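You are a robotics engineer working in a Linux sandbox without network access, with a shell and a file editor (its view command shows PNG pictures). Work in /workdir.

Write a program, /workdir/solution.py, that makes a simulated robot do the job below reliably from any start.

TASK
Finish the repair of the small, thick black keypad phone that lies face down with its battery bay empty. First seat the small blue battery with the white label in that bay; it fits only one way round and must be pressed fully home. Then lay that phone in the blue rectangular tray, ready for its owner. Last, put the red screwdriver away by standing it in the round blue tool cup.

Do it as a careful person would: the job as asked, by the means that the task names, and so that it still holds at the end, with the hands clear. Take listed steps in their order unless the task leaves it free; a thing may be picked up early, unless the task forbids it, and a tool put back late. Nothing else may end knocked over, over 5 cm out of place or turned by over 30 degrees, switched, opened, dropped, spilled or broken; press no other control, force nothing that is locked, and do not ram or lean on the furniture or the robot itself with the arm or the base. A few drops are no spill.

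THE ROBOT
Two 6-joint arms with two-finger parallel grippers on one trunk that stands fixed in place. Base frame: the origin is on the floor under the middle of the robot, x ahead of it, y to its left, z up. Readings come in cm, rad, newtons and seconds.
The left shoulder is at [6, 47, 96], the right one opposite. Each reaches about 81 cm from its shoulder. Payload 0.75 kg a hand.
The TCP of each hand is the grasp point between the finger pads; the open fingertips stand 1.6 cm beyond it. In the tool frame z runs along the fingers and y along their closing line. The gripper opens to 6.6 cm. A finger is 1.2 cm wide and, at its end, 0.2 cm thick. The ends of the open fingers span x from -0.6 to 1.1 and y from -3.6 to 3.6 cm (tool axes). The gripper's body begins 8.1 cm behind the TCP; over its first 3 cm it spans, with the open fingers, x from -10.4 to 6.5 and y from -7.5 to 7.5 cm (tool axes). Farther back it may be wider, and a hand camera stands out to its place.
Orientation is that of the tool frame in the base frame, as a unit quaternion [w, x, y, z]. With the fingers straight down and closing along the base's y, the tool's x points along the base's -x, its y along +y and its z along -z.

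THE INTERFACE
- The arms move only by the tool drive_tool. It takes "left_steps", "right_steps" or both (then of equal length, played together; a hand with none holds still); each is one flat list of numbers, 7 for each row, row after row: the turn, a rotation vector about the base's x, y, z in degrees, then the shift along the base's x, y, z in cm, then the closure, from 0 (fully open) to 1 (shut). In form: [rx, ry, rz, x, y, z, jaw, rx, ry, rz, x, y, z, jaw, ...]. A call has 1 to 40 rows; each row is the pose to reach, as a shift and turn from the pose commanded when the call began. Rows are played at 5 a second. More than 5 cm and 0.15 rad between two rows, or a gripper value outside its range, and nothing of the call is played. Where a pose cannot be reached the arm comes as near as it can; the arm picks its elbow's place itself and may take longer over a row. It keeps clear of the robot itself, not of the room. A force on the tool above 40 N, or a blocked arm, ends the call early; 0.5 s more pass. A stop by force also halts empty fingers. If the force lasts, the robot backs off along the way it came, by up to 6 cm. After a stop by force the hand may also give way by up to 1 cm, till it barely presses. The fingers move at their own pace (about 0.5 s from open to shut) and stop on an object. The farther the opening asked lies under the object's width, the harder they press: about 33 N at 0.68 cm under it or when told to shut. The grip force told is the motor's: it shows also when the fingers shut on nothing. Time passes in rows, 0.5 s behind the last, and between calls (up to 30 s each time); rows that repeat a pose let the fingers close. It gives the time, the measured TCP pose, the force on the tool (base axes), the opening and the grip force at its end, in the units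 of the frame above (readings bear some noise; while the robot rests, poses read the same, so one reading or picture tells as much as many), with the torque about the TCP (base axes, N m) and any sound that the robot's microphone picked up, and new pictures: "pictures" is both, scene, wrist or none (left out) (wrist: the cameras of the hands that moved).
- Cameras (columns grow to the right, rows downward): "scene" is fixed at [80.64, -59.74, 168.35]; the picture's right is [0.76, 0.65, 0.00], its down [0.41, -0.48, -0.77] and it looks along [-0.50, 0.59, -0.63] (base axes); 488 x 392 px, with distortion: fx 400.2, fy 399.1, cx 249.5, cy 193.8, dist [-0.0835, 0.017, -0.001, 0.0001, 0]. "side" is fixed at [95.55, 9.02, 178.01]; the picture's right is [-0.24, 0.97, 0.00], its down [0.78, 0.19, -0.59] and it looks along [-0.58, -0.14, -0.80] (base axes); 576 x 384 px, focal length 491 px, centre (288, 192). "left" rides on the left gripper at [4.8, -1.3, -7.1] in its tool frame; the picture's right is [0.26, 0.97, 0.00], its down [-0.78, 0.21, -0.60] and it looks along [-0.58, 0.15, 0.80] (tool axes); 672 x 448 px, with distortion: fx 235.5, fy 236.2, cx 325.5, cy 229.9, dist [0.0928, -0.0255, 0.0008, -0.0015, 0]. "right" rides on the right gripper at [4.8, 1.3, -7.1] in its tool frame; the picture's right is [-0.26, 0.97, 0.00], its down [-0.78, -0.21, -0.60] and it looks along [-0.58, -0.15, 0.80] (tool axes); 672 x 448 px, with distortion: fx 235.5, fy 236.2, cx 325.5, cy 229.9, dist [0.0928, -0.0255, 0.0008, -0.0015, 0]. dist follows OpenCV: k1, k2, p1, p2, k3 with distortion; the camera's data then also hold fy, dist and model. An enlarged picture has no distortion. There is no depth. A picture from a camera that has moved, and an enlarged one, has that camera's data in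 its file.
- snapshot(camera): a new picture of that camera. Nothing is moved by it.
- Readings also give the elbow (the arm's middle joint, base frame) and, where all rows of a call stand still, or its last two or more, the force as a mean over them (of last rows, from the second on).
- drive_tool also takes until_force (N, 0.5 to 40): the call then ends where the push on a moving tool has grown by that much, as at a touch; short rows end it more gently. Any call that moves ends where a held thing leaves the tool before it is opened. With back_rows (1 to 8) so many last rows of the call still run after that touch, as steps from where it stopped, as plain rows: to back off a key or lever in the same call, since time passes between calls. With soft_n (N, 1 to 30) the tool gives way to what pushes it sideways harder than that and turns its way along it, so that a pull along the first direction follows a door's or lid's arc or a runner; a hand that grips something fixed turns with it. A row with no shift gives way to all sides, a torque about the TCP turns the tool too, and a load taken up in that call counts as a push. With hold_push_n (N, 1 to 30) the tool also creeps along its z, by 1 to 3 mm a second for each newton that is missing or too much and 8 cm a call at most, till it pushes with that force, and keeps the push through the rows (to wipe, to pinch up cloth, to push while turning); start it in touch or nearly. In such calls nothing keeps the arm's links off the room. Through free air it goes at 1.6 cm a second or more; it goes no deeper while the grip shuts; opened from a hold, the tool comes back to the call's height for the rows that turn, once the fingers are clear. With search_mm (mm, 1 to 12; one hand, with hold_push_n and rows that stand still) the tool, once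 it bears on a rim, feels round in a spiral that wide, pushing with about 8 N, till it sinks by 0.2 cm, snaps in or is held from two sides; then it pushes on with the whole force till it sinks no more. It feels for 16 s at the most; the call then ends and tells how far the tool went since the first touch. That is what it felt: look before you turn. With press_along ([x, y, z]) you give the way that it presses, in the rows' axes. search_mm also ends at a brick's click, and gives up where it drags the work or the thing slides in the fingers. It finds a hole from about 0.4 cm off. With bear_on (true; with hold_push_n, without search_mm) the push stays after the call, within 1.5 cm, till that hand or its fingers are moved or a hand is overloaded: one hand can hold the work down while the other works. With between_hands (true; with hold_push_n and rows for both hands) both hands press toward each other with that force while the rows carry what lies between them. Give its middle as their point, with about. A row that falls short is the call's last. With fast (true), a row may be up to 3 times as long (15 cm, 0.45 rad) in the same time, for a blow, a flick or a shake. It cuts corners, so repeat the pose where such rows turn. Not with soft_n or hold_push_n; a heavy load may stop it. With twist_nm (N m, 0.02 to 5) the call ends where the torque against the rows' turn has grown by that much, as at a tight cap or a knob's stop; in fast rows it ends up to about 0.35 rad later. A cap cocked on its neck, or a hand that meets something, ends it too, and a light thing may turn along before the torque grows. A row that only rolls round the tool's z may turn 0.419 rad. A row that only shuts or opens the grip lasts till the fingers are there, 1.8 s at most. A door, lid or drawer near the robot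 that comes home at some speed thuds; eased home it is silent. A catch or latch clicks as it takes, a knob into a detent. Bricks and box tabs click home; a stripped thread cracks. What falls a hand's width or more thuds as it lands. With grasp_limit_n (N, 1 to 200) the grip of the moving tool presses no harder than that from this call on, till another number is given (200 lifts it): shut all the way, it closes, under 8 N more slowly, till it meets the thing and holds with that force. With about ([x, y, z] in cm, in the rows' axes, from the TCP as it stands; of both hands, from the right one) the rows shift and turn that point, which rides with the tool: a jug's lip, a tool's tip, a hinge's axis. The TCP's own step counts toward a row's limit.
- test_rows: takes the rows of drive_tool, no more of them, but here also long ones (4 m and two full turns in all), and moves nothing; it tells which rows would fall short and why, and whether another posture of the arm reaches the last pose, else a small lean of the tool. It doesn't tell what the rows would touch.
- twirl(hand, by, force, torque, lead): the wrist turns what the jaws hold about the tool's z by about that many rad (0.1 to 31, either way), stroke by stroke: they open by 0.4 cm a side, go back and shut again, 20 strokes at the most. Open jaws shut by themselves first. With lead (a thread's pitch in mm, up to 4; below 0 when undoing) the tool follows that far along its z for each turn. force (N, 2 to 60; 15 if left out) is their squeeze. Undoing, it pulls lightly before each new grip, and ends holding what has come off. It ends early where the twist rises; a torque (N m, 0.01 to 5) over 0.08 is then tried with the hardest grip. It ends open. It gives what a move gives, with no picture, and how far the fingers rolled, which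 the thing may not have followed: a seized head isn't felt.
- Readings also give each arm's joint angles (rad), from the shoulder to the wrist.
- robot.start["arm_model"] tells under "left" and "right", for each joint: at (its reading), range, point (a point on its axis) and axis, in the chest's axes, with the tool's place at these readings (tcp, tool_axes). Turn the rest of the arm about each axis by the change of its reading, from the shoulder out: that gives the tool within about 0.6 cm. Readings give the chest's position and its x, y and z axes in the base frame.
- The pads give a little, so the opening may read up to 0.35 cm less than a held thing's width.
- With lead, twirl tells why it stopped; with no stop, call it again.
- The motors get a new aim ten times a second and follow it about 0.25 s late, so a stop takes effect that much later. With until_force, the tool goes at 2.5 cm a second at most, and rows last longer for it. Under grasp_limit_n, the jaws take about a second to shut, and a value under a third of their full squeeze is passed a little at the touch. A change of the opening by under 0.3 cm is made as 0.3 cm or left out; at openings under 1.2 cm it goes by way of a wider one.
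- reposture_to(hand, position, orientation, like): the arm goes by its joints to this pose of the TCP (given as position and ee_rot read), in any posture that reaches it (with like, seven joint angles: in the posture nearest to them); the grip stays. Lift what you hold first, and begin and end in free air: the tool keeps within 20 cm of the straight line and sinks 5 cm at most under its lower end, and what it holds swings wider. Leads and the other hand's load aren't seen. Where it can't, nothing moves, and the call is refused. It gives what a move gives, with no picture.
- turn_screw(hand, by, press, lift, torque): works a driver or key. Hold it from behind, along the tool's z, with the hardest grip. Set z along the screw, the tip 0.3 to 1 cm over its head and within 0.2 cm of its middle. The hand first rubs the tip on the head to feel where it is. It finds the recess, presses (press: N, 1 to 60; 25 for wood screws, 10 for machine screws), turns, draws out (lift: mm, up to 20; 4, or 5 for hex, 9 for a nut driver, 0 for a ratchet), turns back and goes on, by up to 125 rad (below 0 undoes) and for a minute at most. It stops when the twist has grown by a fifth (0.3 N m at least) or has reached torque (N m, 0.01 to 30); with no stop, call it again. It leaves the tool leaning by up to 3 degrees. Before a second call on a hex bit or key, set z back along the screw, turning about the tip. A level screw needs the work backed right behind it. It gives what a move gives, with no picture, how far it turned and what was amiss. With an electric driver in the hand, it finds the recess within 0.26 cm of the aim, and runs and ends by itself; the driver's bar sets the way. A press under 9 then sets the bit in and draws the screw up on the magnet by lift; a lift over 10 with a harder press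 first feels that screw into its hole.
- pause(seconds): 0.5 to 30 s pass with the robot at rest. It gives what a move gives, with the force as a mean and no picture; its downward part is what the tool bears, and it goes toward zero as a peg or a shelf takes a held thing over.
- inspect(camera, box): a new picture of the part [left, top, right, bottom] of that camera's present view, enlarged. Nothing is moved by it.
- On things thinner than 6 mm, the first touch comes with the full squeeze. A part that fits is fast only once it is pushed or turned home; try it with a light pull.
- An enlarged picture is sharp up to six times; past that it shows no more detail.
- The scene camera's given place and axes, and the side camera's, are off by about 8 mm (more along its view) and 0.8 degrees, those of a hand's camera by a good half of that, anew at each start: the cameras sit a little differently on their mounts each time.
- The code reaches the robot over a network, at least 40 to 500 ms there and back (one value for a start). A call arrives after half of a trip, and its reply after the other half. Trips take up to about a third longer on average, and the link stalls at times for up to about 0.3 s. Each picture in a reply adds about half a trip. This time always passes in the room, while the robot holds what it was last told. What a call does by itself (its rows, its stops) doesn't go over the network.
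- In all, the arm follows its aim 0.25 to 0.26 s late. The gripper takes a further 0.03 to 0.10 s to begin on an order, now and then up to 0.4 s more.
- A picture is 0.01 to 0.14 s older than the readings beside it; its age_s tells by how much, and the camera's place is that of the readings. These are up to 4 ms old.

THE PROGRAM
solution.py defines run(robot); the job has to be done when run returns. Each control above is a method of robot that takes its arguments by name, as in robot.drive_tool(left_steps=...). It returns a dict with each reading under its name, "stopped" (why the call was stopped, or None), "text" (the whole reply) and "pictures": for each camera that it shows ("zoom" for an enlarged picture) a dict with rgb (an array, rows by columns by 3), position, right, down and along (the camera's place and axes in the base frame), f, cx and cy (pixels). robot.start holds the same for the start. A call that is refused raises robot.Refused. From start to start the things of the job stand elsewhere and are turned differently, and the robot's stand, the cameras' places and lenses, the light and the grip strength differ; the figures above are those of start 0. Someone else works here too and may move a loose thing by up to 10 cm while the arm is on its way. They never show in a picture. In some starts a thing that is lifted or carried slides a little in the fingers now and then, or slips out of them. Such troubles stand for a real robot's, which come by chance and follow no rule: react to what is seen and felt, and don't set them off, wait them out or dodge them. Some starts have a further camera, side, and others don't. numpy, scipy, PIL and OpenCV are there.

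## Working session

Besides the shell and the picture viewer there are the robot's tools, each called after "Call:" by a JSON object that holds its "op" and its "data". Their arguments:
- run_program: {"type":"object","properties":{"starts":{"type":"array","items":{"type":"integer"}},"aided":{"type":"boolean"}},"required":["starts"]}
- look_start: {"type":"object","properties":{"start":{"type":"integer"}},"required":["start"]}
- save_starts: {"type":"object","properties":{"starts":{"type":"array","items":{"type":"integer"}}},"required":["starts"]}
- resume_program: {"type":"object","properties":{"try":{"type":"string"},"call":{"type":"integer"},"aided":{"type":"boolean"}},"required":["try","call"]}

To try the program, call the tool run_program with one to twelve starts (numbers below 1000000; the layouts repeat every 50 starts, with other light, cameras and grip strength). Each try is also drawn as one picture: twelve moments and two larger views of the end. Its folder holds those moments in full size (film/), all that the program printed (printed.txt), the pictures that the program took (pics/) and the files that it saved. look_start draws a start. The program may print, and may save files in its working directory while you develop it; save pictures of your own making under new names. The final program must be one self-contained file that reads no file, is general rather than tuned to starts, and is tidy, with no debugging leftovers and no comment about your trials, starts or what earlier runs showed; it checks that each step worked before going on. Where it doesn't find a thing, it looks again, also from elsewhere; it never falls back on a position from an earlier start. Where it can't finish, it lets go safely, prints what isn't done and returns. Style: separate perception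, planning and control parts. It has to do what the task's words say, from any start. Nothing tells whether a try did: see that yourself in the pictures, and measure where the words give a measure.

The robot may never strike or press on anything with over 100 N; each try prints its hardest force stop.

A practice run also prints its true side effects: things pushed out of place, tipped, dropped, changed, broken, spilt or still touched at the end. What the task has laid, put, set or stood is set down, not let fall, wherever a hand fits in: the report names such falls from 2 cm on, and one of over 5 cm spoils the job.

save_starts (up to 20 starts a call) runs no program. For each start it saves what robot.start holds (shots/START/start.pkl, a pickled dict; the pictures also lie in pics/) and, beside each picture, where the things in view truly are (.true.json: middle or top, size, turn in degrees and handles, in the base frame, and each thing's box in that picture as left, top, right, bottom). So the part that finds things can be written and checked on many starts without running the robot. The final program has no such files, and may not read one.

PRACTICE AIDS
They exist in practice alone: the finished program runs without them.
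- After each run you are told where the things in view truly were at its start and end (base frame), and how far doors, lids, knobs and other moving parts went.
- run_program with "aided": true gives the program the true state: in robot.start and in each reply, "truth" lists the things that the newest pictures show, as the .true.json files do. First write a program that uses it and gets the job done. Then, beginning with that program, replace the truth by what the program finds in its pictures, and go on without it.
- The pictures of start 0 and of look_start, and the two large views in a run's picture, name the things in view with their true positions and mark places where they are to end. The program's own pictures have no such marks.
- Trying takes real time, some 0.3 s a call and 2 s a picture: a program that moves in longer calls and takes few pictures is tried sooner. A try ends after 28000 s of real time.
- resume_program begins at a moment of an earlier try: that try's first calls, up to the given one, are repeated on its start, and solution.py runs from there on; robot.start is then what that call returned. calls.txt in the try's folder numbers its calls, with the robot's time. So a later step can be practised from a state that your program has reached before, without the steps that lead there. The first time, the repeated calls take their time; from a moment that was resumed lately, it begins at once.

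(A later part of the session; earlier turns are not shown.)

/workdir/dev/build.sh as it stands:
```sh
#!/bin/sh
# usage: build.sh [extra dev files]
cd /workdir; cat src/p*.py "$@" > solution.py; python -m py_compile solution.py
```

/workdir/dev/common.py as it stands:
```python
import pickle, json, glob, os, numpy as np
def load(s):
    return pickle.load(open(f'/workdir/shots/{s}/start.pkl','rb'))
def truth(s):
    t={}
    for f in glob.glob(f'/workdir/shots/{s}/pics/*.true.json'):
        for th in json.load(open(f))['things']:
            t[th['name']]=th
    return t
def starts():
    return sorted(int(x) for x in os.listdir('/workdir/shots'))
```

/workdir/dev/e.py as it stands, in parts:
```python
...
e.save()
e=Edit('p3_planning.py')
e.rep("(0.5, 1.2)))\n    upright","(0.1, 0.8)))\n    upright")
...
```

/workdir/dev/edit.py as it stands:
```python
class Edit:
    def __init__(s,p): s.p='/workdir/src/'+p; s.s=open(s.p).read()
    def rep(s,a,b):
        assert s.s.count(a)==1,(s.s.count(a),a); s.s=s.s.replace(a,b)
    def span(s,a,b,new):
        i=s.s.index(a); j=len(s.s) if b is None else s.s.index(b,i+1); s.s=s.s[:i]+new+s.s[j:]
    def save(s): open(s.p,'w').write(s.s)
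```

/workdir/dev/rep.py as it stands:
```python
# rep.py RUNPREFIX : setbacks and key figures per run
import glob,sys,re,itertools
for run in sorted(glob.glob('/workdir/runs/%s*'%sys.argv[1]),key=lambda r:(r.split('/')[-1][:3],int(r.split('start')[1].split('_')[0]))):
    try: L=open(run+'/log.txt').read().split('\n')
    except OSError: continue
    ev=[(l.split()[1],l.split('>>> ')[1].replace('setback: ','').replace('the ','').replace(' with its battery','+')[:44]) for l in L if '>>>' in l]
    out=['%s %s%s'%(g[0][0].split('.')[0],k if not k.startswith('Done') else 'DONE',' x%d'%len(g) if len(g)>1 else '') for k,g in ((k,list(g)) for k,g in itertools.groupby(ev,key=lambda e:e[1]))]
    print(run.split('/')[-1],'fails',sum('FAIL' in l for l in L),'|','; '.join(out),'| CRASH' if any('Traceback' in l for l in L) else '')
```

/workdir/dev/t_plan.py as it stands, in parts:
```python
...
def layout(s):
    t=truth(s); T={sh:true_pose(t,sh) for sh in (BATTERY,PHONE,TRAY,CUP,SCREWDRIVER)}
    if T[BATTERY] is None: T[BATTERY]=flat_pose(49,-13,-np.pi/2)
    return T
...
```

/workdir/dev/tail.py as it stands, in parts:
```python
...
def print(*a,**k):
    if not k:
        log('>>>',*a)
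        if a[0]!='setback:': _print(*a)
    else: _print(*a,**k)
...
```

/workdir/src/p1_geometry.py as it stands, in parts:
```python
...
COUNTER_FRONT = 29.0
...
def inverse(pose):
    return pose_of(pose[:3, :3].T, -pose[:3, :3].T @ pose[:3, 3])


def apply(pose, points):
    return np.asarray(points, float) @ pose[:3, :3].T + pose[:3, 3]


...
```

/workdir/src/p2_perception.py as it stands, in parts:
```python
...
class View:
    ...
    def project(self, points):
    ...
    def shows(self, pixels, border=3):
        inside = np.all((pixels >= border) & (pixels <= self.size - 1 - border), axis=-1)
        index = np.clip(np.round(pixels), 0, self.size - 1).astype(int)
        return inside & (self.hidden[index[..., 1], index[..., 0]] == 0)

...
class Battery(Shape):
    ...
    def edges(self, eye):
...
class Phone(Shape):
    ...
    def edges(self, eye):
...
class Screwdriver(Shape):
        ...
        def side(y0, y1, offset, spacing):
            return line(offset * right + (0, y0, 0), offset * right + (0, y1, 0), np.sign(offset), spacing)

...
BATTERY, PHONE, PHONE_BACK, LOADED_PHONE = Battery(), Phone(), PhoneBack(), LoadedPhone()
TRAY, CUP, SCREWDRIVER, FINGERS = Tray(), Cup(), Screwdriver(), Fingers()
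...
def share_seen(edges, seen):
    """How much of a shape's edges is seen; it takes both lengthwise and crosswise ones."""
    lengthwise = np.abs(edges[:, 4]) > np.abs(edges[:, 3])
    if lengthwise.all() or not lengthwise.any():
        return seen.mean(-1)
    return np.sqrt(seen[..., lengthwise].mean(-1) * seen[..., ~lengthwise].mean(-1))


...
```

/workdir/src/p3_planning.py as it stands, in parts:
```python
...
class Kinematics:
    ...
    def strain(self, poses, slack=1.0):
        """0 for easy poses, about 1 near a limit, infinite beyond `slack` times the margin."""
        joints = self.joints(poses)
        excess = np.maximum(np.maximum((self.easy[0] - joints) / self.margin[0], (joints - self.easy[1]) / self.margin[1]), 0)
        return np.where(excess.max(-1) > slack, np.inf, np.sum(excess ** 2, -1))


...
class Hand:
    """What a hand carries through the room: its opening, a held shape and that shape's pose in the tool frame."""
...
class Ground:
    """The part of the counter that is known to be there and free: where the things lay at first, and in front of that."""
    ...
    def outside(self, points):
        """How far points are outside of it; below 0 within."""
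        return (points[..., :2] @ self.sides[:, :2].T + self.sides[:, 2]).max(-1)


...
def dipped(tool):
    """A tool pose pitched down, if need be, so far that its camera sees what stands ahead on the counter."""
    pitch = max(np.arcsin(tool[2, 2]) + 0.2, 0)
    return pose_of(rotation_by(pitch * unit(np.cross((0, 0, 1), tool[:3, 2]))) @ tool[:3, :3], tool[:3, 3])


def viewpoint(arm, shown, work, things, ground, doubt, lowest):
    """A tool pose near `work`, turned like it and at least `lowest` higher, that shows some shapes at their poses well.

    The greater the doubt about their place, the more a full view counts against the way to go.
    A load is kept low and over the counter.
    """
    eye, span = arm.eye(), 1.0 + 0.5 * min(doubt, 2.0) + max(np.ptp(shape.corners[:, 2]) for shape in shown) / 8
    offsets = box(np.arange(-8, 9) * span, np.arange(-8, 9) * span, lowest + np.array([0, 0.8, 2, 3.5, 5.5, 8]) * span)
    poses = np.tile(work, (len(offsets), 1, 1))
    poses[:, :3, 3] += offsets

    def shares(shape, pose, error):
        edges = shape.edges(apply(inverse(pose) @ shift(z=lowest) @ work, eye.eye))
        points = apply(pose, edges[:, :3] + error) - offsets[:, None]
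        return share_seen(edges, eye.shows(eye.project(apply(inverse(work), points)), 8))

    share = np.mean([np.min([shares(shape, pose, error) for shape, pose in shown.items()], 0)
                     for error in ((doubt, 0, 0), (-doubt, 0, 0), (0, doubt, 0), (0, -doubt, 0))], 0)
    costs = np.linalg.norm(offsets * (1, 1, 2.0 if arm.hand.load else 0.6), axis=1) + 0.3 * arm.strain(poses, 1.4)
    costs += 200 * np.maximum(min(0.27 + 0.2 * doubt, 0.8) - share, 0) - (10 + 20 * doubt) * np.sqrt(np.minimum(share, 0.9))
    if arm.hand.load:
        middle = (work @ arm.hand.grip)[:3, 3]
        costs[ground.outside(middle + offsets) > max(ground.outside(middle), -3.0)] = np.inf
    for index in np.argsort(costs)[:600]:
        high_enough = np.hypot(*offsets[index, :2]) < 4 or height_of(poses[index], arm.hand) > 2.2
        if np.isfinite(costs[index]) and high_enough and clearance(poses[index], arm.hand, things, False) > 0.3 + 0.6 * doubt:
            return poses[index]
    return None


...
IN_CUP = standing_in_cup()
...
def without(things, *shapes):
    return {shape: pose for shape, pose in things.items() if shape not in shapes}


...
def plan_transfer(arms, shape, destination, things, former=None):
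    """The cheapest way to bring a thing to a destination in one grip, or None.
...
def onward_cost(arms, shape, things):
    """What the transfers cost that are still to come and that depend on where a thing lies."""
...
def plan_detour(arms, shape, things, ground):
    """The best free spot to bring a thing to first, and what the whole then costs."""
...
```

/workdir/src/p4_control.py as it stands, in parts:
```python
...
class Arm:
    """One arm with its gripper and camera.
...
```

```bash
cd /workdir/dev; python - <<'E'
from edit import Edit
e=Edit('p3_planning.py')
e.rep('''    A load is kept low and over the counter.
''','''    A load is kept low and over the counter, an upright one so far from the edge that it could topple.
''')
e.rep('''        middle = (work @ arm.hand.grip)[:3, 3]
        costs[ground.outside(middle + offsets) > max(ground.outside(middle), -3.0)] = np.inf
''','''        load = apply(work @ arm.hand.grip, arm.hand.load.corners)
        middle = load.mean(0)
        costs += EDGE * np.maximum(COUNTER_FRONT + 1.3 * np.ptp(load[:, 2]) - middle[0] - offsets[:, 0], 0)
        costs[ground.outside(middle + offsets) > max(ground.outside(middle), -3.0)] = np.inf
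''')
e.save()
E
cat > t_edge.py <<'E'
from lib import *
from common import *
import lib
from t_plan import layout
class R: pass
for s in range(int(sys.argv[1]),int(sys.argv[2])):
    r=R(); r.start=load(s); arms=[Arm(r,x) for x in ('left','right')]
    T=layout(s); ground=Ground(T); T=without(T,PHONE,BATTERY)
    direct=onward_cost(arms,SCREWDRIVER,T)
    if direct>4.5:
        spot,c=plan_detour(arms,SCREWDRIVER,T,ground)
        if c+1<direct: T[SCREWDRIVER]=spot
    p=plan_transfer(arms,SCREWDRIVER,IN_CUP,T); arm=p.arm; start=T.pop(SCREWDRIVER)
    arm.hand=Hand(0.7,SCREWDRIVER,inverse(p.hold)); work=T[CUP]@dipped(p.goal@p.hold); out=''
    for lib.EDGE in (0,2,4):
        v=viewpoint(arm,{CUP:T[CUP]},work,T,ground,2.5,2.0)
        if v is None: out+=' none'; continue
        eye=arm.eye(); e=CUP.edges(apply(inverse(T[CUP])@v,eye.eye)); sh=share_seen(e,eye.shows(eye.project(apply(inverse(v)@T[CUP],e[:,:3])),8))
        out+=' | %s %.2f st %.1f'%(np.round((v@arm.hand.grip)[:3,3]).astype(int),sh,arm.strain(v,1.4))
    print(s,arm.side[0],start[:2,3].round().astype(int),T[CUP][:2,3].round().astype(int),out,flush=True)
E
(python t_edge.py 0 25 > a.txt & python t_edge.py 25 50 > b.txt; wait); cat a.txt b.txt
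```

```text
0 l [51 13] [64 13]  | [49 15 98] 0.88 st 0.3 | [49 15 98] 0.88 st 0.3 | [49 15 98] 0.88 st 0.3
1 r [ 44 -12] [66 -8]  | [49  2 98] 0.83 st 0.0 | [49  2 98] 0.83 st 0.0 | [49  2 98] 0.83 st 0.0
2 l [37  6] [54 10]  | [42 18 98] 1.00 st 0.0 | [42 18 98] 1.00 st 0.0 | [45 18 98] 0.87 st 0.0
3 l [32  9] [54 19]  | [42 24 98] 0.88 st 0.0 | [42 24 98] 0.88 st 0.0 | [42 24 98] 0.88 st 0.0
4 l [45 11] [61  8]  | [47  1 98] 0.96 st 0.0 | [47  1 98] 0.96 st 0.0 | [47  1 98] 0.96 st 0.0
5 l [47  7] [64  8]  | [50 -4 98] 0.79 st 0.3 | [50 -4 98] 0.79 st 0.3 | [50 -4 98] 0.79 st 0.3
6 l [36  6] [66 12]  | [50 23 98] 0.85 st 0.0 | [50 23 98] 0.85 st 0.0 | [50 23 98] 0.85 st 0.0
7 l [46  8] [54 12]  | [46  3 98] 1.00 st 0.0 | [46  3 98] 1.00 st 0.0 | [46  3 98] 1.00 st 0.0
8 l [50  8] [61  8]  | [47  9 98] 0.88 st 0.6 | [47  9 98] 0.88 st 0.6 | [47  9 98] 0.88 st 0.6
9 l [44  7] [58 15]  | [ 46  25 100] 1.00 st 0.0 | [ 46  25 100] 1.00 st 0.0 | [ 46  25 100] 1.00 st 0.0
10 l [42  0] [58  8]  | [48 -1 98] 1.00 st 0.0 | [48 -1 98] 1.00 st 0.0 | [48 -1 98] 1.00 st 0.0
11 l [38  7] [54 12]  | [ 32  23 100] 1.00 st 0.0 | [ 41  32 100] 1.00 st 0.0 | [ 41  32 100] 1.00 st 0.0
12 l [40  2] [58  5]  | [45 -1 98] 1.00 st 0.0 | [45 -1 98] 1.00 st 0.0 | [45 -1 98] 1.00 st 0.0
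13 l [46 19] [64  8]  | [46 -4 98] 0.93 st 1.2 | [46 -4 98] 0.93 st 1.2 | [46 -4 98] 0.93 st 1.2
14 l [44  3] [61  8]  | [47  9 98] 0.88 st 0.6 | [47  9 98] 0.88 st 0.6 | [47  9 98] 0.88 st 0.6
15 l [41  9] [61  8]  | [50  1 98] 0.72 st 0.0 | [50  1 98] 0.72 st 0.0 | [50  1 98] 0.72 st 0.0
16 l [40  5] [54 10]  | [44 24 98] 0.99 st 0.0 | [44 24 98] 0.99 st 0.0 | [44 24 98] 0.99 st 0.0
17 l [39  7] [61  8]  | [44 -5 99] 0.80 st 0.0 | [44 -5 99] 0.80 st 0.0 | [44 -5 99] 0.80 st 0.0
18 l [48 16] [61  8]  | [47  9 98] 0.92 st 0.6 | [47  9 98] 0.92 st 0.6 | [47  9 98] 0.92 st 0.6
19 l [43 20] [61  8]  | [47  9 98] 0.88 st 0.6 | [47  9 98] 0.88 st 0.6 | [47  9 98] 0.88 st 0.6
20 l [32  6] [54  8]  | [46 -1 98] 0.72 st 0.0 | [46 -1 98] 0.72 st 0.0 | [46 -1 98] 0.72 st 0.0
21 l [43  6] [66  8]  | [49 -5 98] 0.83 st 0.1 | [49 -5 98] 0.83 st 0.1 | [49 -5 98] 0.83 st 0.1
22 l [36  4] [64  4]  | [45  8 98] 0.90 st 0.7 | [45  8 98] 0.90 st 0.7 | [45  8 98] 0.90 st 0.7
23 l [50 12] [54 21]  | [45 28 98] 0.88 st 0.0 | [45 28 98] 0.88 st 0.0 | [45 28 98] 0.88 st 0.0
24 r [32  3] [53 10]  | [33 12 98] 0.94 st 0.0 | [36 15 98] 0.74 st 0.0 | [39 15 98] 0.66 st 0.2
25 l [44  3] [54  3]  | [43 -6 98] 0.90 st 0.1 | [43 -6 98] 0.90 st 0.1 | [43 -6 98] 0.90 st 0.1
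26 l [40  6] [61  8]  | [47  9 98] 0.84 st 0.6 | [47  9 98] 0.84 st 0.6 | [47  9 98] 0.84 st 0.6
27 l [41 12] [58 18]  | [34 12 99] 0.59 st 0.0 | [34 12 99] 0.59 st 0.0 | [50  6 99] 0.33 st 1.5
28 l [31  9] [60  8]  | [46 -1 98] 0.72 st 0.0 | [46 -1 98] 0.72 st 0.0 | [46 -1 98] 0.72 st 0.0
29 l [49 20] [61 12]  | [50  3 98] 0.82 st 0.0 | [50  3 98] 0.82 st 0.0 | [50  3 98] 0.82 st 0.0
30 l [47 10] [61  8]  | [50  1 98] 0.72 st 0.0 | [50  1 98] 0.72 st 0.0 | [50  1 98] 0.72 st 0.0
31 l [54  7] [66  8]  | [50  9 99] 1.00 st 0.4 | [50  9 99] 1.00 st 0.4 | [50  9 99] 1.00 st 0.4
32 l [40 16] [60 11]  | [ 43  16 100] 1.00 st 0.1 | [55 28 98] 1.00 st 0.0 | [55 28 98] 1.00 st 0.0
33 r [37  0] [54 13]  | [28 11 98] 1.00 st 0.0 | [ 34 -10  98] 0.78 st 0.3 | [43 18 98] 0.58 st 1.1
34 l [41 19] [61 12]  | [46 17 98] 0.94 st 0.0 | [46 17 98] 0.94 st 0.0 | [46 17 98] 0.94 st 0.0
35 l [40  4] [59 11]  | [ 41  25 100] 1.00 st 0.0 | [ 41  25 100] 1.00 st 0.0 | [ 41  25 100] 1.00 st 0.0
36 l [38  6] [66  8]  | [45 13 99] 0.86 st 0.7 | [45 13 99] 0.86 st 0.7 | [45 13 99] 0.86 st 0.7
37 l [42 13] [66  8]  | [50 12 98] 0.96 st 0.3 | [50 12 98] 0.96 st 0.3 | [50 12 98] 0.96 st 0.3
38 l [41 10] [61 12]  | [47 14 98] 1.00 st 0.2 | [47 14 98] 1.00 st 0.2 | [47 14 98] 1.00 st 0.2
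39 l [47 11] [61  8]  | [50  1 98] 0.72 st 0.0 | [50  1 98] 0.72 st 0.0 | [50  1 98] 0.72 st 0.0
40 l [44 11] [67  8]  | [48 12 98] 0.95 st 0.5 | [48 12 98] 0.95 st 0.5 | [48 12 98] 0.95 st 0.5
41 l [36  6] [63  8]  | [42 14 99] 0.88 st 0.5 | [45 14 99] 0.68 st 0.4 | [45 14 99] 0.68 st 0.4
42 r [34 -5] [55 -1]  | [ 38 -15  98] 1.00 st 0.1 | [ 41 -15  98] 0.80 st 0.1 | [ 41 -15  98] 0.80 st 0.1
43 l [40  6] [66  8]  | [49 -2 98] 0.80 st 0.0 | [49 -2 98] 0.80 st 0.0 | [49 -2 98] 0.80 st 0.0
44 l [40 14] [55 10]  | [41 -3 98] 0.84 st 0.0 | [44 -3 98] 0.68 st 0.0 | [44 -3 98] 0.68 st 0.0
45 r [46  6] [53  8]  | [40 14 98] 0.90 st 0.0 | [40 14 98] 0.90 st 0.0 | [43 -8 98] 0.82 st 0.2
46 l [33 12] [61 12]  | [47 14 98] 1.00 st 0.2 | [47 14 98] 1.00 st 0.2 | [47 14 98] 1.00 st 0.2
47 l [36 11] [59 19]  | [51  4 99] 0.67 st 0.4 | [51  4 99] 0.67 st 0.4 | [51  4 99] 0.67 st 0.4
48 l [48  6] [59  8]  | [48 -5 98] 0.87 st 1.4 | [48 -5 98] 0.87 st 1.4 | [48 -5 98] 0.87 st 1.4
49 r [37 -2] [54  1]  | [39 -3 98] 0.94 st 0.5 | [ 51 -19  98] 0.80 st 0.0 | [ 51 -19  98] 0.80 st 0.0
```

```bash
cd /workdir/dev; sed -i 's/costs += EDGE \* np.maximum/costs += 2 * np.maximum/' ../src/p3_planning.py; grep -n "1.3 \* np.ptp" ../src/p3_planning.py; cd ..; dev/build.sh dev/tail.py
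```

```text
197:        costs += 2 * np.maximum(COUNTER_FRONT + 1.3 * np.ptp(load[:, 2]) - middle[0] - offsets[:, 0], 0)
```

Call:
{"op": "run_program", "data": {"starts": [185,196,197,199,200,201,211,224,227,233,242,249], "aided": false}}

```text
start 185: the program ran to its end; ended at 400 s after 222 calls; force stops 0; side effects: none; picture: runs/034_start185/film.png
truly, at the start (base frame, cm): keypad phone middle [37.9, -14.3, 90.7], turned -113.0 degrees; blue parts tray middle [41.8, 16.9, 91.7], turned 175.0 degrees; red screwdriver middle [49.1, -0.5, 90.5], turned -58.0 degrees; blue tool cup middle [59.2, 11.3, 94.3], turned 150.0 degrees; swivel cap middle [44.1, -3.5, 90.6], turned to -0.0 degrees (shut 0.0, open 360.0); blue battery middle [49.0, -23.0, 90.3], turned -90.0 degrees; silver middle frame middle [59.6, 26.2, 90.3], turned -2.0 degrees
truly, at the end (base frame, cm): keypad phone middle [41.7, 16.9, 91.1], turned -5.0 degrees; blue parts tray middle [41.8, 16.9, 91.7], turned 175.0 degrees; red screwdriver middle [60.6, 9.6, 95.8], turned 10.0 degrees; blue tool cup middle [59.2, 11.3, 94.3], turned 150.0 degrees; blue battery middle [41.6, 15.4, 91.5], turned -5.0 degrees; silver middle frame middle [59.6, 26.2, 90.3], turned -2.0 degrees
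truly, parts that move: swivel cap turns from 0 (shut) to 360 (open) degrees: -0 at the start, -0 to -0 on the way, -0 at the end; swivel cap turns from 0 (shut) to 360 (open) degrees: -0 at the start, -0 to -0 on the way, -0 at the end; swivel cap turns from 0 (shut) to 360 (open) degrees: 0 at the start, 0 to 0 on the way, 0 at the end; tweezers leg turns from 0 (shut) to 3 (open) degrees: 3 at the start, 3 to 3 on the way, 3 at the end; power button slides from 0 (shut) to 1 (open) mm: -0 at the start, -0 to -0 on the way, -0 at the end; swivel cap turns from 0 (shut) to 360 (open) degrees: -3.1 at the start, -3.1 to -3.1 on the way, -3.1 at the end; swivel cap turns from 0 (shut) to 360 (open) degrees: -3.1 at the start, -3.1 to -3.1 on the way, -3.1 at the end; swivel cap turns from 0 (shut) to 360 (open) degrees: -3.1 at the start, -3.1 to -3.1 on the way, -3.1 at the end
Done: the battery is home, the phone lies in the tray and the screwdriver stands in the cup.

start 196: the program ran to its end; ended at 364 s after 173 calls; force stops 0; side effects: none; picture: runs/034_start196/film.png
truly, at the start (base frame, cm): keypad phone middle [31.7, 2.4, 90.7], turned -128.0 degrees; blue parts tray middle [35.3, 32.1, 91.7], turned 76.0 degrees; red screwdriver middle [33.3, 12.4, 90.5], turned -112.0 degrees; blue tool cup middle [61.1, 12.5, 94.3], turned -90.0 degrees; swivel cap middle [27.9, 14.5, 90.6], turned to -0.0 degrees (shut 0.0, open 360.0); silver middle frame middle [54.6, 36.2, 90.3], turned -2.0 degrees; torch box lid middle [67.6, -41.6, 95.3], turned to -0.0 degrees (shut 0.0, open 105.0); old screen middle [61.1, -31.5, 90.1], turned -91.0 degrees; white glue tube middle [62.0, -31.1, 91.4], turned -78.0 degrees; head torch middle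 [67.5, -41.8, 92.3], turned -84.0 degrees; blue battery middle [44.0, -13.0, 90.3], turned -90.0 degrees
truly, at the end (base frame, cm): keypad phone middle [35.2, 32.1, 91.1], turned -105.0 degrees; blue parts tray middle [35.3, 32.1, 91.7], turned 76.0 degrees; red screwdriver middle [62.0, 10.5, 95.8], turned 37.0 degrees; blue tool cup middle [61.1, 12.5, 94.3], turned -90.0 degrees; blue battery middle [33.7, 32.5, 91.5], turned -105.0 degrees; silver middle frame middle [54.6, 36.2, 90.3], turned -2.0 degrees; old screen middle [61.1, -31.5, 90.1], turned -91.0 degrees; white glue tube middle [62.0, -31.1, 91.4], turned -78.0 degrees
truly, parts that move: swivel cap turns from 0 (shut) to 360 (open) degrees: -0 at the start, -0 to -0 on the way, -0 at the end; torch box lid turns from 0 (shut) to 105 (open) degrees: -0 at the start, -0 to -0 on the way, -0 at the end; swivel cap turns from 0 (shut) to 360 (open) degrees: -0 at the start, -0 to -0 on the way, -0 at the end; swivel cap turns from 0 (shut) to 360 (open) degrees: 0 at the start, 0 to 0 on the way, 0 at the end; tweezers leg turns from 0 (shut) to 3 (open) degrees: 3 at the start, 3 to 3 on the way, 3 at the end; left board screw turns from 0 (shut) to 1080 (open) degrees: 0 at the start, 0 to 0 on the way, 0 at the end; right board screw turns from 0 (shut) to 1080 (open) degrees: 0 at the start, 0 to 0 on the way, 0 at the end; SIM tray slides from 0 (shut) to 22 (open) mm: 0 at the start, 0 to 0 on the way, 0 at the end
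Done: the battery is home, the phone lies in the tray and the screwdriver stands in the cup.

start 197: the program ran to its end; ended at 321 s after 177 calls; force stops 0; side effects: none; picture: runs/034_start197/film.png
truly, at the start (base frame, cm): keypad phone middle [46.9, 4.4, 90.7], turned 140.0 degrees; blue parts tray middle [38.9, 23.3, 91.7], turned -88.0 degrees; red screwdriver middle [36.4, 11.4, 90.5], turned 152.0 degrees; blue tool cup middle [59.0, 19.2, 94.3], turned 162.0 degrees; swivel cap middle [39.1, 16.5, 90.6], turned to -0.0 degrees (shut 0.0, open 360.0); silver middle frame middle [59.6, 36.2, 90.3], turned -2.0 degrees
truly, at the end (base frame, cm): keypad phone middle [38.9, 23.4, 91.1], turned 91.0 degrees; blue parts tray middle [39.0, 23.4, 91.7], turned -88.0 degrees; red screwdriver middle [61.3, 19.4, 95.9], turned 110.0 degrees; blue tool cup middle [59.0, 19.2, 94.3], turned 162.0 degrees; blue battery middle [40.4, 23.4, 91.5], turned 91.0 degrees; silver middle frame middle [59.6, 36.2, 90.3], turned -2.0 degrees; swivel cap middle [62.8, 19.1, 101.4], turned to 2.6 degrees (shut 0.0, open 360.0)
truly, parts that move: swivel cap turns from 0 (shut) to 360 (open) degrees: -0 at the start, -0 to 2.6 on the way, 2.6 at the end; swivel cap turns from 0 (shut) to 360 (open) degrees: -0 at the start, -0 to -0 on the way, -0 at the end; swivel cap turns from 0 (shut) to 360 (open) degrees: 0 at the start, 0 to 0 on the way, 0 at the end; tweezers leg turns from 0 (shut) to 3 (open) degrees: 3 at the start, 3 to 3 on the way, 3 at the end; power button slides from 0 (shut) to 1 (open) mm: -0 at the start, -0 to -0 on the way, -0 at the end; swivel cap turns from 0 (shut) to 360 (open) degrees: 2.6 at the start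, 2.6 to 2.6 on the way, 2.6 at the end; swivel cap turns from 0 (shut) to 360 (open) degrees: 2.6 at the start, 2.6 to 2.6 on the way, 2.6 at the end; swivel cap turns from 0 (shut) to 360 (open) degrees: 2.6 at the start, 2.6 to 2.6 on the way, 2.6 at the end
Done: the battery is home, the phone lies in the tray and the screwdriver stands in the cup.

start 199: the program ran to its end; ended at 382 s after 247 calls; force stops 0; side effects: none; picture: runs/034_start199/film.png
truly, at the start (base frame, cm): keypad phone middle [41.6, -11.5, 90.7], turned 110.0 degrees; blue parts tray middle [41.5, 22.0, 91.7], turned 123.0 degrees; red screwdriver middle [36.9, -1.8, 90.5], turned -87.0 degrees; blue tool cup middle [53.8, 1.3, 94.3], turned -7.0 degrees; swivel cap middle [31.1, -2.1, 90.6], turned to -0.0 degrees (shut 0.0, open 360.0); blue battery middle [44.0, -28.0, 90.3], turned -90.0 degrees; phone battery middle [59.2, -17.1, 90.7], turned -36.0 degrees; opened phone middle [59.9, -16.1, 90.8], turned -36.0 degrees; red work mat top [61.3, -27.3, 90.3], turned -90.0 degrees; silver middle frame middle [54.6, 21.2, 90.3], turned -2.0 degrees; plum 6.5 inch screen guard middle [60.0, -36.4, 90.0], turned -77.0 degrees
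truly, at the end (base frame, cm): keypad phone middle [41.6, 22.0, 91.1], turned 123.0 degrees; blue parts tray middle [41.5, 22.0, 91.7], turned 123.0 degrees; red screwdriver middle [56.0, 0.3, 95.9], turned 119.0 degrees; blue tool cup middle [53.8, 1.3, 94.3], turned -7.0 degrees; blue battery middle [42.9, 22.9, 91.5], turned 123.0 degrees; plum 6.5 inch screen guard middle [60.0, -36.4, 90.0], turned -77.0 degrees; silver middle frame middle [54.6, 21.2, 90.3], turned -2.0 degrees; old screen middle [61.1, -46.5, 90.1], turned -91.0 degrees; white glue tube middle [62.0, -46.1, 91.4], turned -78.0 degrees
truly, parts that move: swivel cap turns from 0 (shut) to 360 (open) degrees: -0 at the start, -1.1 to -0 on the way, -1.1 at the end; swivel cap turns from 0 (shut) to 360 (open) degrees: -0 at the start, -0 to -0 on the way, -0 at the end; swivel cap turns from 0 (shut) to 360 (open) degrees: 0 at the start, 0 to 0 on the way, 0 at the end; tweezers leg turns from 0 (shut) to 3 (open) degrees: 3 at the start, 3 to 3 on the way, 3 at the end; power button slides from 0 (shut) to 1 (open) mm: -0 at the start, -0 to -0 on the way, -0 at the end; left board screw turns from 0 (shut) to 1080 (open) degrees: 0 at the start, 0 to 0 on the way, 0 at the end; swivel cap turns from 0 (shut) to 360 (open) degrees: 1.1 at the start, 1.1 to 1.1 on the way, 1.1 at the end; swivel cap turns from 0 (shut) to 360 (open) degrees: 1.6 at the start, 1.6 to 1.6 on the way, 1.6 at the end
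Done: the battery is home, the phone lies in the tray and the screwdriver stands in the cup.

start 200: the program ran to its end; ended at 242 s after 142 calls; force stops 0; side effects: none; picture: runs/034_start200/film.png
truly, at the start (base frame, cm): keypad phone middle [35.6, -0.6, 90.7], turned -27.0 degrees; blue parts tray middle [42.2, 27.0, 91.7], turned -168.0 degrees; red screwdriver middle [50.7, 13.3, 90.5], turned -97.0 degrees; blue tool cup middle [63.6, 13.1, 94.3], turned 93.0 degrees; swivel cap middle [44.9, 14.0, 90.6], turned to -0.0 degrees (shut 0.0, open 360.0); silver middle frame middle [54.6, 36.2, 90.3], turned -2.0 degrees; torch box lid middle [67.6, -41.6, 95.3], turned to -0.0 degrees (shut 0.0, open 105.0); old screen middle [61.1, -31.5, 90.1], turned -91.0 degrees; white glue tube middle [62.0, -31.1, 91.4], turned -78.0 degrees; head torch middle [67.5, -41.8, 92.3], turned -84.0 degrees; blue battery middle [44.0, -13.0, 90.3], turned -90.0 degrees
truly, at the end (base frame, cm): keypad phone middle [42.2, 27.1, 91.1], turned 12.0 degrees; blue parts tray middle [42.2, 27.0, 91.7], turned -168.0 degrees; red screwdriver middle [64.8, 11.1, 95.9], turned 40.0 degrees; blue tool cup middle [63.6, 13.1, 94.3], turned 93.0 degrees; blue battery middle [42.6, 25.5, 91.5], turned 12.0 degrees; silver middle frame middle [54.6, 36.2, 90.3], turned -2.0 degrees; old screen middle [61.1, -31.5, 90.1], turned -91.0 degrees; white glue tube middle [62.0, -31.1, 91.4], turned -78.0 degrees
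truly, parts that move: swivel cap turns from 0 (shut) to 360 (open) degrees: -0 at the start, -0 to -0 on the way, -0 at the end; torch box lid turns from 0 (shut) to 105 (open) degrees: -0 at the start, -0 to -0 on the way, -0 at the end; left board screw turns from 0 (shut) to 1080 (open) degrees: 0 at the start, 0 to 0 on the way, 0 at the end; right board screw turns from 0 (shut) to 1080 (open) degrees: 0 at the start, 0 to 0 on the way, 0 at the end; swivel cap turns from 0 (shut) to 360 (open) degrees: -0 at the start, -0 to -0 on the way, -0 at the end; swivel cap turns from 0 (shut) to 360 (open) degrees: 0 at the start, 0 to 0 on the way, 0 at the end; tweezers leg turns from 0 (shut) to 3 (open) degrees: 3 at the start, 3 to 3 on the way, 3 at the end; power button slides from 0 (shut) to 1 (open) mm: -0 at the start, -0 to -0 on the way, -0 at the end
Done: the battery is home, the phone lies in the tray and the screwdriver stands in the cup.

start 201: the program ran to its end; ended at 475 s after 273 calls; force stops 0; side effects: none; picture: runs/034_start201/film.png
truly, at the start (base frame, cm): keypad phone middle [42.2, -19.6, 90.7], turned 91.0 degrees; blue parts tray middle [42.1, 5.9, 91.7], turned -30.0 degrees; red screwdriver middle [43.9, -9.8, 90.5], turned 73.0 degrees; blue tool cup middle [66.1, -7.5, 94.3], turned -90.0 degrees; swivel cap middle [49.4, -11.5, 90.6], turned to -0.0 degrees (shut 0.0, open 360.0); blue battery middle [49.0, -33.0, 90.3], turned -90.0 degrees; phone battery middle [64.2, -22.1, 90.7], turned -36.0 degrees; opened phone middle [64.9, -21.1, 90.8], turned -36.0 degrees
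truly, at the end (base frame, cm): keypad phone middle [41.9, 5.9, 91.1], turned 149.0 degrees; blue parts tray middle [42.1, 5.9, 91.7], turned -30.0 degrees; red screwdriver middle [64.2, -7.2, 95.7], turned 31.0 degrees; blue tool cup middle [66.0, -7.5, 94.3], turned -90.0 degrees; blue battery middle [42.7, 7.2, 91.5], turned 147.0 degrees
truly, parts that move: swivel cap turns from 0 (shut) to 360 (open) degrees: -0 at the start, -0 to -0 on the way, -0 at the end; power button slides from 0 (shut) to 1 (open) mm: -0 at the start, -0 to -0 on the way, -0 at the end; right board screw turns from 0 (shut) to 1080 (open) degrees: 0 at the start, 0 to 0 on the way, 0 at the end; swivel cap turns from 0 (shut) to 360 (open) degrees: -0 at the start, -0 to -0 on the way, -0 at the end; swivel cap turns from 0 (shut) to 360 (open) degrees: 0 at the start, 0 to 0 on the way, 0 at the end; tweezers leg turns from 0 (shut) to 3 (open) degrees: 3 at the start, 3 to 3 on the way, 3 at the end; swivel cap turns from 0 (shut) to 360 (open) degrees: -3 at the start, -3 to -3 on the way, -3 at the end; swivel cap turns from 0 (shut) to 360 (open) degrees: -3 at the start, -3 to -3 on the way, -3 at the end
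Done: the battery is home, the phone lies in the tray and the screwdriver stands in the cup.

start 211: the program ran to its end; ended at 323 s after 203 calls; force stops 0; side effects: none; picture: runs/034_start211/film.png
truly, at the start (base frame, cm): keypad phone middle [32.0, -6.4, 90.7], turned -127.0 degrees; blue parts tray middle [39.6, 23.4, 91.7], turned -20.0 degrees; red screwdriver middle [38.2, 4.3, 90.5], turned 105.0 degrees; blue tool cup middle [53.6, 12.3, 94.3], turned -38.0 degrees; swivel cap middle [43.7, 5.8, 90.6], turned to -0.0 degrees (shut 0.0, open 360.0); blue battery middle [44.0, -18.0, 90.3], turned -90.0 degrees; old screen middle [61.1, -36.5, 90.1], turned -91.0 degrees; white glue tube middle [62.0, -36.1, 91.4], turned -78.0 degrees; torch box lid middle [67.6, -46.6, 95.3], turned to -0.0 degrees (shut 0.0, open 105.0); silver middle frame middle [54.6, 31.2, 90.3], turned -2.0 degrees; head torch middle [67.5, -46.8, 92.3], turned -84.0 degrees; plum 6.5 inch screen guard middle [60.0, -26.4, 90.0], turned -77.0 degrees; clear torch box middle [67.6, -46.7, 92.3], turned -84.0 degrees
truly, at the end (base frame, cm): keypad phone middle [39.7, 23.3, 91.1], turned -20.0 degrees; blue parts tray middle [39.6, 23.4, 91.7], turned -20.0 degrees; red screwdriver middle [56.0, 12.8, 95.9], turned 102.0 degrees; blue tool cup middle [53.6, 12.3, 94.3], turned -38.0 degrees; blue battery middle [39.1, 21.9, 91.5], turned -20.0 degrees; silver middle frame middle [54.6, 31.2, 90.3], turned -2.0 degrees; old screen middle [61.1, -36.5, 90.1], turned -91.0 degrees; white glue tube middle [62.0, -36.1, 91.4], turned -78.0 degrees; plum 6.5 inch screen guard middle [60.0, -26.4, 90.0], turned -77.0 degrees; swivel cap middle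 [57.3, 13.0, 101.5], turned to 0.7 degrees (shut 0.0, open 360.0)
truly, parts that move: swivel cap turns from 0 (shut) to 360 (open) degrees: -0 at the start, -0 to 0.7 on the way, 0.7 at the end; torch box lid turns from 0 (shut) to 105 (open) degrees: -0 at the start, -0 to -0 on the way, -0 at the end; swivel cap turns from 0 (shut) to 360 (open) degrees: -0 at the start, -0 to -0 on the way, -0 at the end; swivel cap turns from 0 (shut) to 360 (open) degrees: 0 at the start, 0 to 0 on the way, 0 at the end; tweezers leg turns from 0 (shut) to 3 (open) degrees: 3 at the start, 3 to 3 on the way, 3 at the end; power button slides from 0 (shut) to 1 (open) mm: -0 at the start, -0 to -0 on the way, -0 at the end; swivel cap turns from 0 (shut) to 360 (open) degrees: -0 at the start, -0 to -0 on the way, -0 at the end; swivel cap turns from 0 (shut) to 360 (open) degrees: -0.6 at the start, -0.6 to -0.6 on the way, -0.6 at the end
Done: the battery is home, the phone lies in the tray and the screwdriver stands in the cup.

start 224: the program ran to its end; ended at 281 s after 176 calls; force stops 0; side effects: none; picture: runs/034_start224/film.png
truly, at the start (base frame, cm): keypad phone middle [41.6, -7.1, 90.7], turned -172.0 degrees; blue parts tray middle [39.5, 29.0, 91.7], turned -82.0 degrees; red screwdriver middle [31.8, 2.9, 90.5], turned 49.0 degrees; blue tool cup middle [52.6, 10.0, 94.3], turned -178.0 degrees; swivel cap middle [36.2, -0.8, 90.6], turned to -0.0 degrees (shut 0.0, open 360.0); blue battery middle [44.0, -18.0, 90.3], turned -90.0 degrees; phone battery middle [59.2, -7.1, 90.7], turned -36.0 degrees; opened phone middle [59.9, -6.1, 90.8], turned -36.0 degrees; silver middle frame middle [54.6, 31.2, 90.3], turned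 -2.0 degrees; red work mat top [61.3, -17.3, 90.3], turned -90.0 degrees
truly, at the end (base frame, cm): keypad phone middle [39.6, 28.9, 91.1], turned -83.0 degrees; blue parts tray middle [39.5, 28.9, 91.7], turned -82.0 degrees; red screwdriver middle [50.9, 8.9, 95.7], turned 122.0 degrees; blue tool cup middle [52.6, 10.0, 94.3], turned -178.0 degrees; blue battery middle [38.1, 28.7, 91.5], turned -82.0 degrees; silver middle frame middle [54.6, 31.2, 90.3], turned -2.0 degrees; swivel cap middle [49.1, 8.1, 101.1], turned to -0.7 degrees (shut 0.0, open 360.0); old screen middle [61.1, -36.5, 90.1], turned -91.0 degrees; white glue tube middle [62.0, -36.2, 91.4], turned -78.0 degrees
truly, parts that move: swivel cap turns from 0 (shut) to 360 (open) degrees: -0 at the start, -0.7 to -0 on the way, -0.7 at the end; swivel cap turns from 0 (shut) to 360 (open) degrees: -0 at the start, -0 to -0 on the way, -0 at the end; swivel cap turns from 0 (shut) to 360 (open) degrees: 0 at the start, 0 to 0 on the way, 0 at the end; tweezers leg turns from 0 (shut) to 3 (open) degrees: 3 at the start, 3 to 3 on the way, 3 at the end; power button slides from 0 (shut) to 1 (open) mm: -0 at the start, -0 to -0 on the way, -0 at the end; left board screw turns from 0 (shut) to 1080 (open) degrees: 0 at the start, 0 to 0 on the way, 0 at the end; swivel cap turns from 0 (shut) to 360 (open) degrees: 0.7 at the start, 0.7 to 0.7 on the way, 0.7 at the end; swivel cap turns from 0 (shut) to 360 (open) degrees: 0.6 at the start, 0.6 to 0.6 on the way, 0.6 at the end
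Done: the battery is home, the phone lies in the tray and the screwdriver stands in the cup.

start 227: the program ran to its end; ended at 332 s after 211 calls; force stops 0; side effects: none; picture: runs/034_start227/film.png
truly, at the start (base frame, cm): keypad phone middle [40.1, 5.9, 90.7], turned 89.0 degrees; blue parts tray middle [36.8, 24.1, 91.7], turned -17.0 degrees; red screwdriver middle [41.1, 12.1, 90.5], turned 96.0 degrees; blue tool cup middle [57.7, 17.5, 94.3], turned 4.0 degrees; swivel cap middle [46.9, 12.7, 90.6], turned to -0.0 degrees (shut 0.0, open 360.0); silver middle frame middle [59.6, 36.2, 90.3], turned -2.0 degrees
truly, at the end (base frame, cm): keypad phone middle [36.8, 24.1, 91.1], turned -17.0 degrees; blue parts tray middle [36.8, 24.1, 91.7], turned -17.0 degrees; red screwdriver middle [60.3, 17.9, 96.0], turned 114.0 degrees; blue tool cup middle [57.7, 17.5, 94.3], turned 4.0 degrees; blue battery middle [36.3, 22.7, 91.5], turned -17.0 degrees; silver middle frame middle [59.6, 36.2, 90.3], turned -2.0 degrees; swivel cap middle [61.2, 18.1, 101.7], turned to 2.9 degrees (shut 0.0, open 360.0)
truly, parts that move: swivel cap turns from 0 (shut) to 360 (open) degrees: -0 at the start, -0 to 2.9 on the way, 2.9 at the end; swivel cap turns from 0 (shut) to 360 (open) degrees: -0 at the start, -2 to -0 on the way, -2 at the end; tweezers leg turns from 0 (shut) to 3 (open) degrees: 3 at the start, 3 to 3 on the way, 3 at the end; swivel cap turns from 0 (shut) to 360 (open) degrees: 0 at the start, 0 to 0 on the way, 0 at the end; power button slides from 0 (shut) to 1 (open) mm: -0 at the start, -0 to -0 on the way, -0 at the end; left board screw turns from 0 (shut) to 1080 (open) degrees: 0 at the start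, 0 to 0 on the way, 0 at the end; swivel cap turns from 0 (shut) to 360 (open) degrees: -2 at the start, -2 to -2 on the way, -2 at the end; swivel cap turns from 0 (shut) to 360 (open) degrees: -2 at the start, -2 to -2 on the way, -2 at the end
Done: the battery is home, the phone lies in the tray and the screwdriver stands in the cup.

start 233: the program ran to its end; ended at 351 s after 200 calls; force stops 0; side effects: none; picture: runs/034_start233/film.png
truly, at the start (base frame, cm): keypad phone middle [34.9, -9.6, 90.7], turned -74.0 degrees; blue parts tray middle [32.4, 18.9, 91.7], turned -109.0 degrees; red screwdriver middle [38.8, -0.5, 90.5], turned 73.0 degrees; blue tool cup middle [54.1, 12.7, 94.3], turned -2.0 degrees; blue battery middle [44.0, -23.0, 90.3], turned -90.0 degrees; swivel cap middle [44.3, -2.2, 90.6], turned to -0.0 degrees (shut 0.0, open 360.0); silver middle frame middle [54.6, 26.2, 90.3], turned -2.0 degrees; phone battery middle [59.2, -12.1, 90.7], turned -36.0 degrees; opened phone middle [59.9, -11.1, 90.8], turned -36.0 degrees; red work mat top [61.3, -22.3, 90.3], turned -90.0 degrees
truly, at the end (base frame, cm): keypad phone middle [32.3, 18.8, 91.1], turned -109.0 degrees; blue parts tray middle [32.4, 18.9, 91.7], turned -109.0 degrees; red screwdriver middle [52.3, 11.6, 95.8], turned 122.0 degrees; blue tool cup middle [54.1, 12.7, 94.3], turned -2.0 degrees; blue battery middle [30.9, 19.4, 91.5], turned -109.0 degrees; silver middle frame middle [54.6, 26.2, 90.3], turned -2.0 degrees; swivel cap middle [50.8, 10.5, 101.3], turned to -1.9 degrees (shut 0.0, open 360.0); old screen middle [61.1, -41.5, 90.1], turned -91.0 degrees; plum 6.5 inch screen guard middle [60.0, -31.4, 90.0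], turned -77.0 degrees; white glue tube middle [62.0, -41.1, 91.4], turned -78.0 degrees
truly, parts that move: swivel cap turns from 0 (shut) to 360 (open) degrees: -0 at the start, -1.9 to -0 on the way, -1.9 at the end; power button slides from 0 (shut) to 1 (open) mm: -0 at the start, -0 to -0 on the way, -0 at the end; swivel cap turns from 0 (shut) to 360 (open) degrees: -0 at the start, -0 to -0 on the way, -0 at the end; swivel cap turns from 0 (shut) to 360 (open) degrees: 0 at the start, 0 to 0 on the way, 0 at the end; tweezers leg turns from 0 (shut) to 3 (open) degrees: 3 at the start, 3 to 3 on the way, 3 at the end; swivel cap turns from 0 (shut) to 360 (open) degrees: 0.7 at the start, 0.7 to 0.7 on the way, 0.7 at the end; swivel cap turns from 0 (shut) to 360 (open) degrees: 0.2 at the start, 0.2 to 0.2 on the way, 0.2 at the end; swivel cap turns from 0 (shut) to 360 (open) degrees: 0.2 at the start, 0.2 to 0.2 on the way, 0.2 at the end
Done: the battery is home, the phone lies in the tray and the screwdriver stands in the cup.

start 242: the program ran to its end; ended at 392 s after 209 calls; force stops 0; side effects: none; picture: runs/034_start242/film.png
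truly, at the start (base frame, cm): keypad phone middle [36.5, -10.2, 90.7], turned -74.0 degrees; blue parts tray middle [31.1, 8.2, 91.7], turned 95.0 degrees; red screwdriver middle [45.2, 2.4, 90.5], turned 32.0 degrees; blue tool cup middle [54.9, -0.6, 94.3], turned -179.0 degrees; blue battery middle [44.0, -28.0, 90.3], turned -90.0 degrees; phone battery middle [59.2, -17.1, 90.7], turned -36.0 degrees; opened phone middle [59.9, -16.1, 90.8], turned -36.0 degrees; silver middle frame middle [54.6, 21.2, 90.3], turned -2.0 degrees; red work mat top [61.3, -27.3, 90.3], turned -90.0 degrees
truly, at the end (base frame, cm): keypad phone middle [31.2, 8.3, 91.1], turned -85.0 degrees; blue parts tray middle [31.1, 8.2, 91.7], turned 95.0 degrees; red screwdriver middle [56.9, 0.5, 95.9], turned 116.0 degrees; blue tool cup middle [54.9, -0.6, 94.3], turned -179.0 degrees; blue battery middle [29.7, 8.2, 91.5], turned -85.0 degrees; plum 6.5 inch screen guard middle [60.0, -36.4, 90.0], turned -77.0 degrees; silver middle frame middle [54.6, 21.2, 90.3], turned -2.0 degrees; old screen middle [61.1, -46.5, 90.1], turned -91.0 degrees; white glue tube middle [62.0, -46.1, 91.4], turned -78.0 degrees
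truly, parts that move: swivel cap turns from 0 (shut) to 360 (open) degrees: -0 at the start, -0 to -0 on the way, -0 at the end; swivel cap turns from 0 (shut) to 360 (open) degrees: 0 at the start, 0 to 0 on the way, 0 at the end; tweezers leg turns from 0 (shut) to 3 (open) degrees: 3 at the start, 3 to 3 on the way, 3 at the end; power button slides from 0 (shut) to 1 (open) mm: -0 at the start, -0 to -0 on the way, -0 at the end; left board screw turns from 0 (shut) to 1080 (open) degrees: 0 at the start, 0 to 0 on the way, 0 at the end; right board screw turns from 0 (shut) to 1080 (open) degrees: 0 at the start, 0 to 0 on the way, 0 at the end; swivel cap turns from 0 (shut) to 360 (open) degrees: 0 at the start, 0 to 0 on the way, -0 at the end; swivel cap turns from 0 (shut) to 360 (open) degrees: 0 at the start, 0 to 0 on the way, 0 at the end
Done: the battery is home, the phone lies in the tray and the screwdriver stands in the cup.

start 249: the program ran to its end; ended at 400 s after 229 calls; force stops 0; side effects: none; picture: runs/034_start249/film.png
truly, at the start (base frame, cm): keypad phone middle [41.6, -11.5, 90.7], turned 110.0 degrees; blue parts tray middle [41.5, 22.0, 91.7], turned 123.0 degrees; red screwdriver middle [36.9, -1.8, 90.5], turned -87.0 degrees; blue tool cup middle [53.8, 1.3, 94.3], turned -7.0 degrees; swivel cap middle [31.1, -2.1, 90.6], turned to -0.0 degrees (shut 0.0, open 360.0); blue battery middle [44.0, -28.0, 90.3], turned -90.0 degrees; phone battery middle [59.2, -17.1, 90.7], turned -36.0 degrees; opened phone middle [59.9, -16.1, 90.8], turned -36.0 degrees; red work mat top [61.3, -27.3, 90.3], turned -90.0 degrees; silver middle frame middle [54.6, 21.2, 90.3], turned -2.0 degrees; plum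 6.5 inch screen guard middle [60.0, -36.4, 90.0], turned -77.0 degrees
truly, at the end (base frame, cm): keypad phone middle [41.5, 22.1, 91.1], turned 123.0 degrees; blue parts tray middle [41.5, 22.0, 91.7], turned 123.0 degrees; red screwdriver middle [53.2, 0.8, 95.0], turned 119.0 degrees; blue tool cup middle [53.8, 1.3, 94.3], turned -7.0 degrees; blue battery middle [42.8, 22.9, 91.5], turned 124.0 degrees; silver middle frame middle [54.6, 21.2, 90.3], turned -2.0 degrees; plum 6.5 inch screen guard middle [60.0, -36.4, 90.0], turned -77.0 degrees; old screen middle [61.1, -46.5, 90.1], turned -91.0 degrees; white glue tube middle [62.0, -46.1, 91.4], turned -78.0 degrees
truly, parts that move: swivel cap turns from 0 (shut) to 360 (open) degrees: -0 at the start, -0 to 0.6 on the way, 0.6 at the end; swivel cap turns from 0 (shut) to 360 (open) degrees: -0 at the start, -0 to -0 on the way, -0 at the end; swivel cap turns from 0 (shut) to 360 (open) degrees: 0 at the start, 0 to 0 on the way, 0 at the end; tweezers leg turns from 0 (shut) to 3 (open) degrees: 3 at the start, 3 to 3 on the way, 3 at the end; left board screw turns from 0 (shut) to 1080 (open) degrees: 0 at the start, 0 to 0 on the way, 0 at the end; remover switch slides from 0 (shut) to 6 (open) mm: -0 at the start, -0 to -0 on the way, -0 at the end; swivel cap turns from 0 (shut) to 360 (open) degrees: 0.4 at the start, 0.4 to 0.4 on the way, 0.4 at the end; swivel cap turns from 0 (shut) to 360 (open) degrees: 0.3 at the start, 0.3 to 0.3 on the way, 0.3 at the end
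Done: the battery is home, the phone lies in the tray and the screwdriver stands in the cup.
```

```bash
cd /workdir && cp -r src dev/bak/src_034 && cat dev/build.sh && cd dev && python rep.py 034 2>&1 | tail -60
```

```text
#!/bin/sh
# usage: build.sh [extra dev files]
cd /workdir; cat src/p*.py "$@" > solution.py; python -m py_compile solution.py
034_start185 fails 0 | 92 battery slipped out of fingers; 398 DONE 
034_start196 fails 0 | 361 DONE 
034_start197 fails 2 | 319 DONE 
034_start199 fails 1 | 89 battery slipped out of fingers x2; 177 grip missed battery; 286 screwdriver slipped out of fingers; 381 DONE 
034_start200 fails 1 | 241 DONE 
034_start201 fails 5 | 168 phone+ slipped out of fingers; 264 phone+ has shifted in fingers; 399 screwdriver slipped out of fingers; 474 DONE 
034_start211 fails 6 | 175 screwdriver has moved; 245 cup cannot be seen from near; 322 DONE 
034_start224 fails 0 | 280 DONE 
034_start227 fails 4 | 258 cup cannot be seen from near; 331 DONE 
034_start233 fails 1 | 350 DONE 
034_start242 fails 3 | 50 phone slipped out of fingers; 390 DONE 
034_start249 fails 8 | 309 cup cannot be seen from near; 350 cup has moved; 398 DONE 
```

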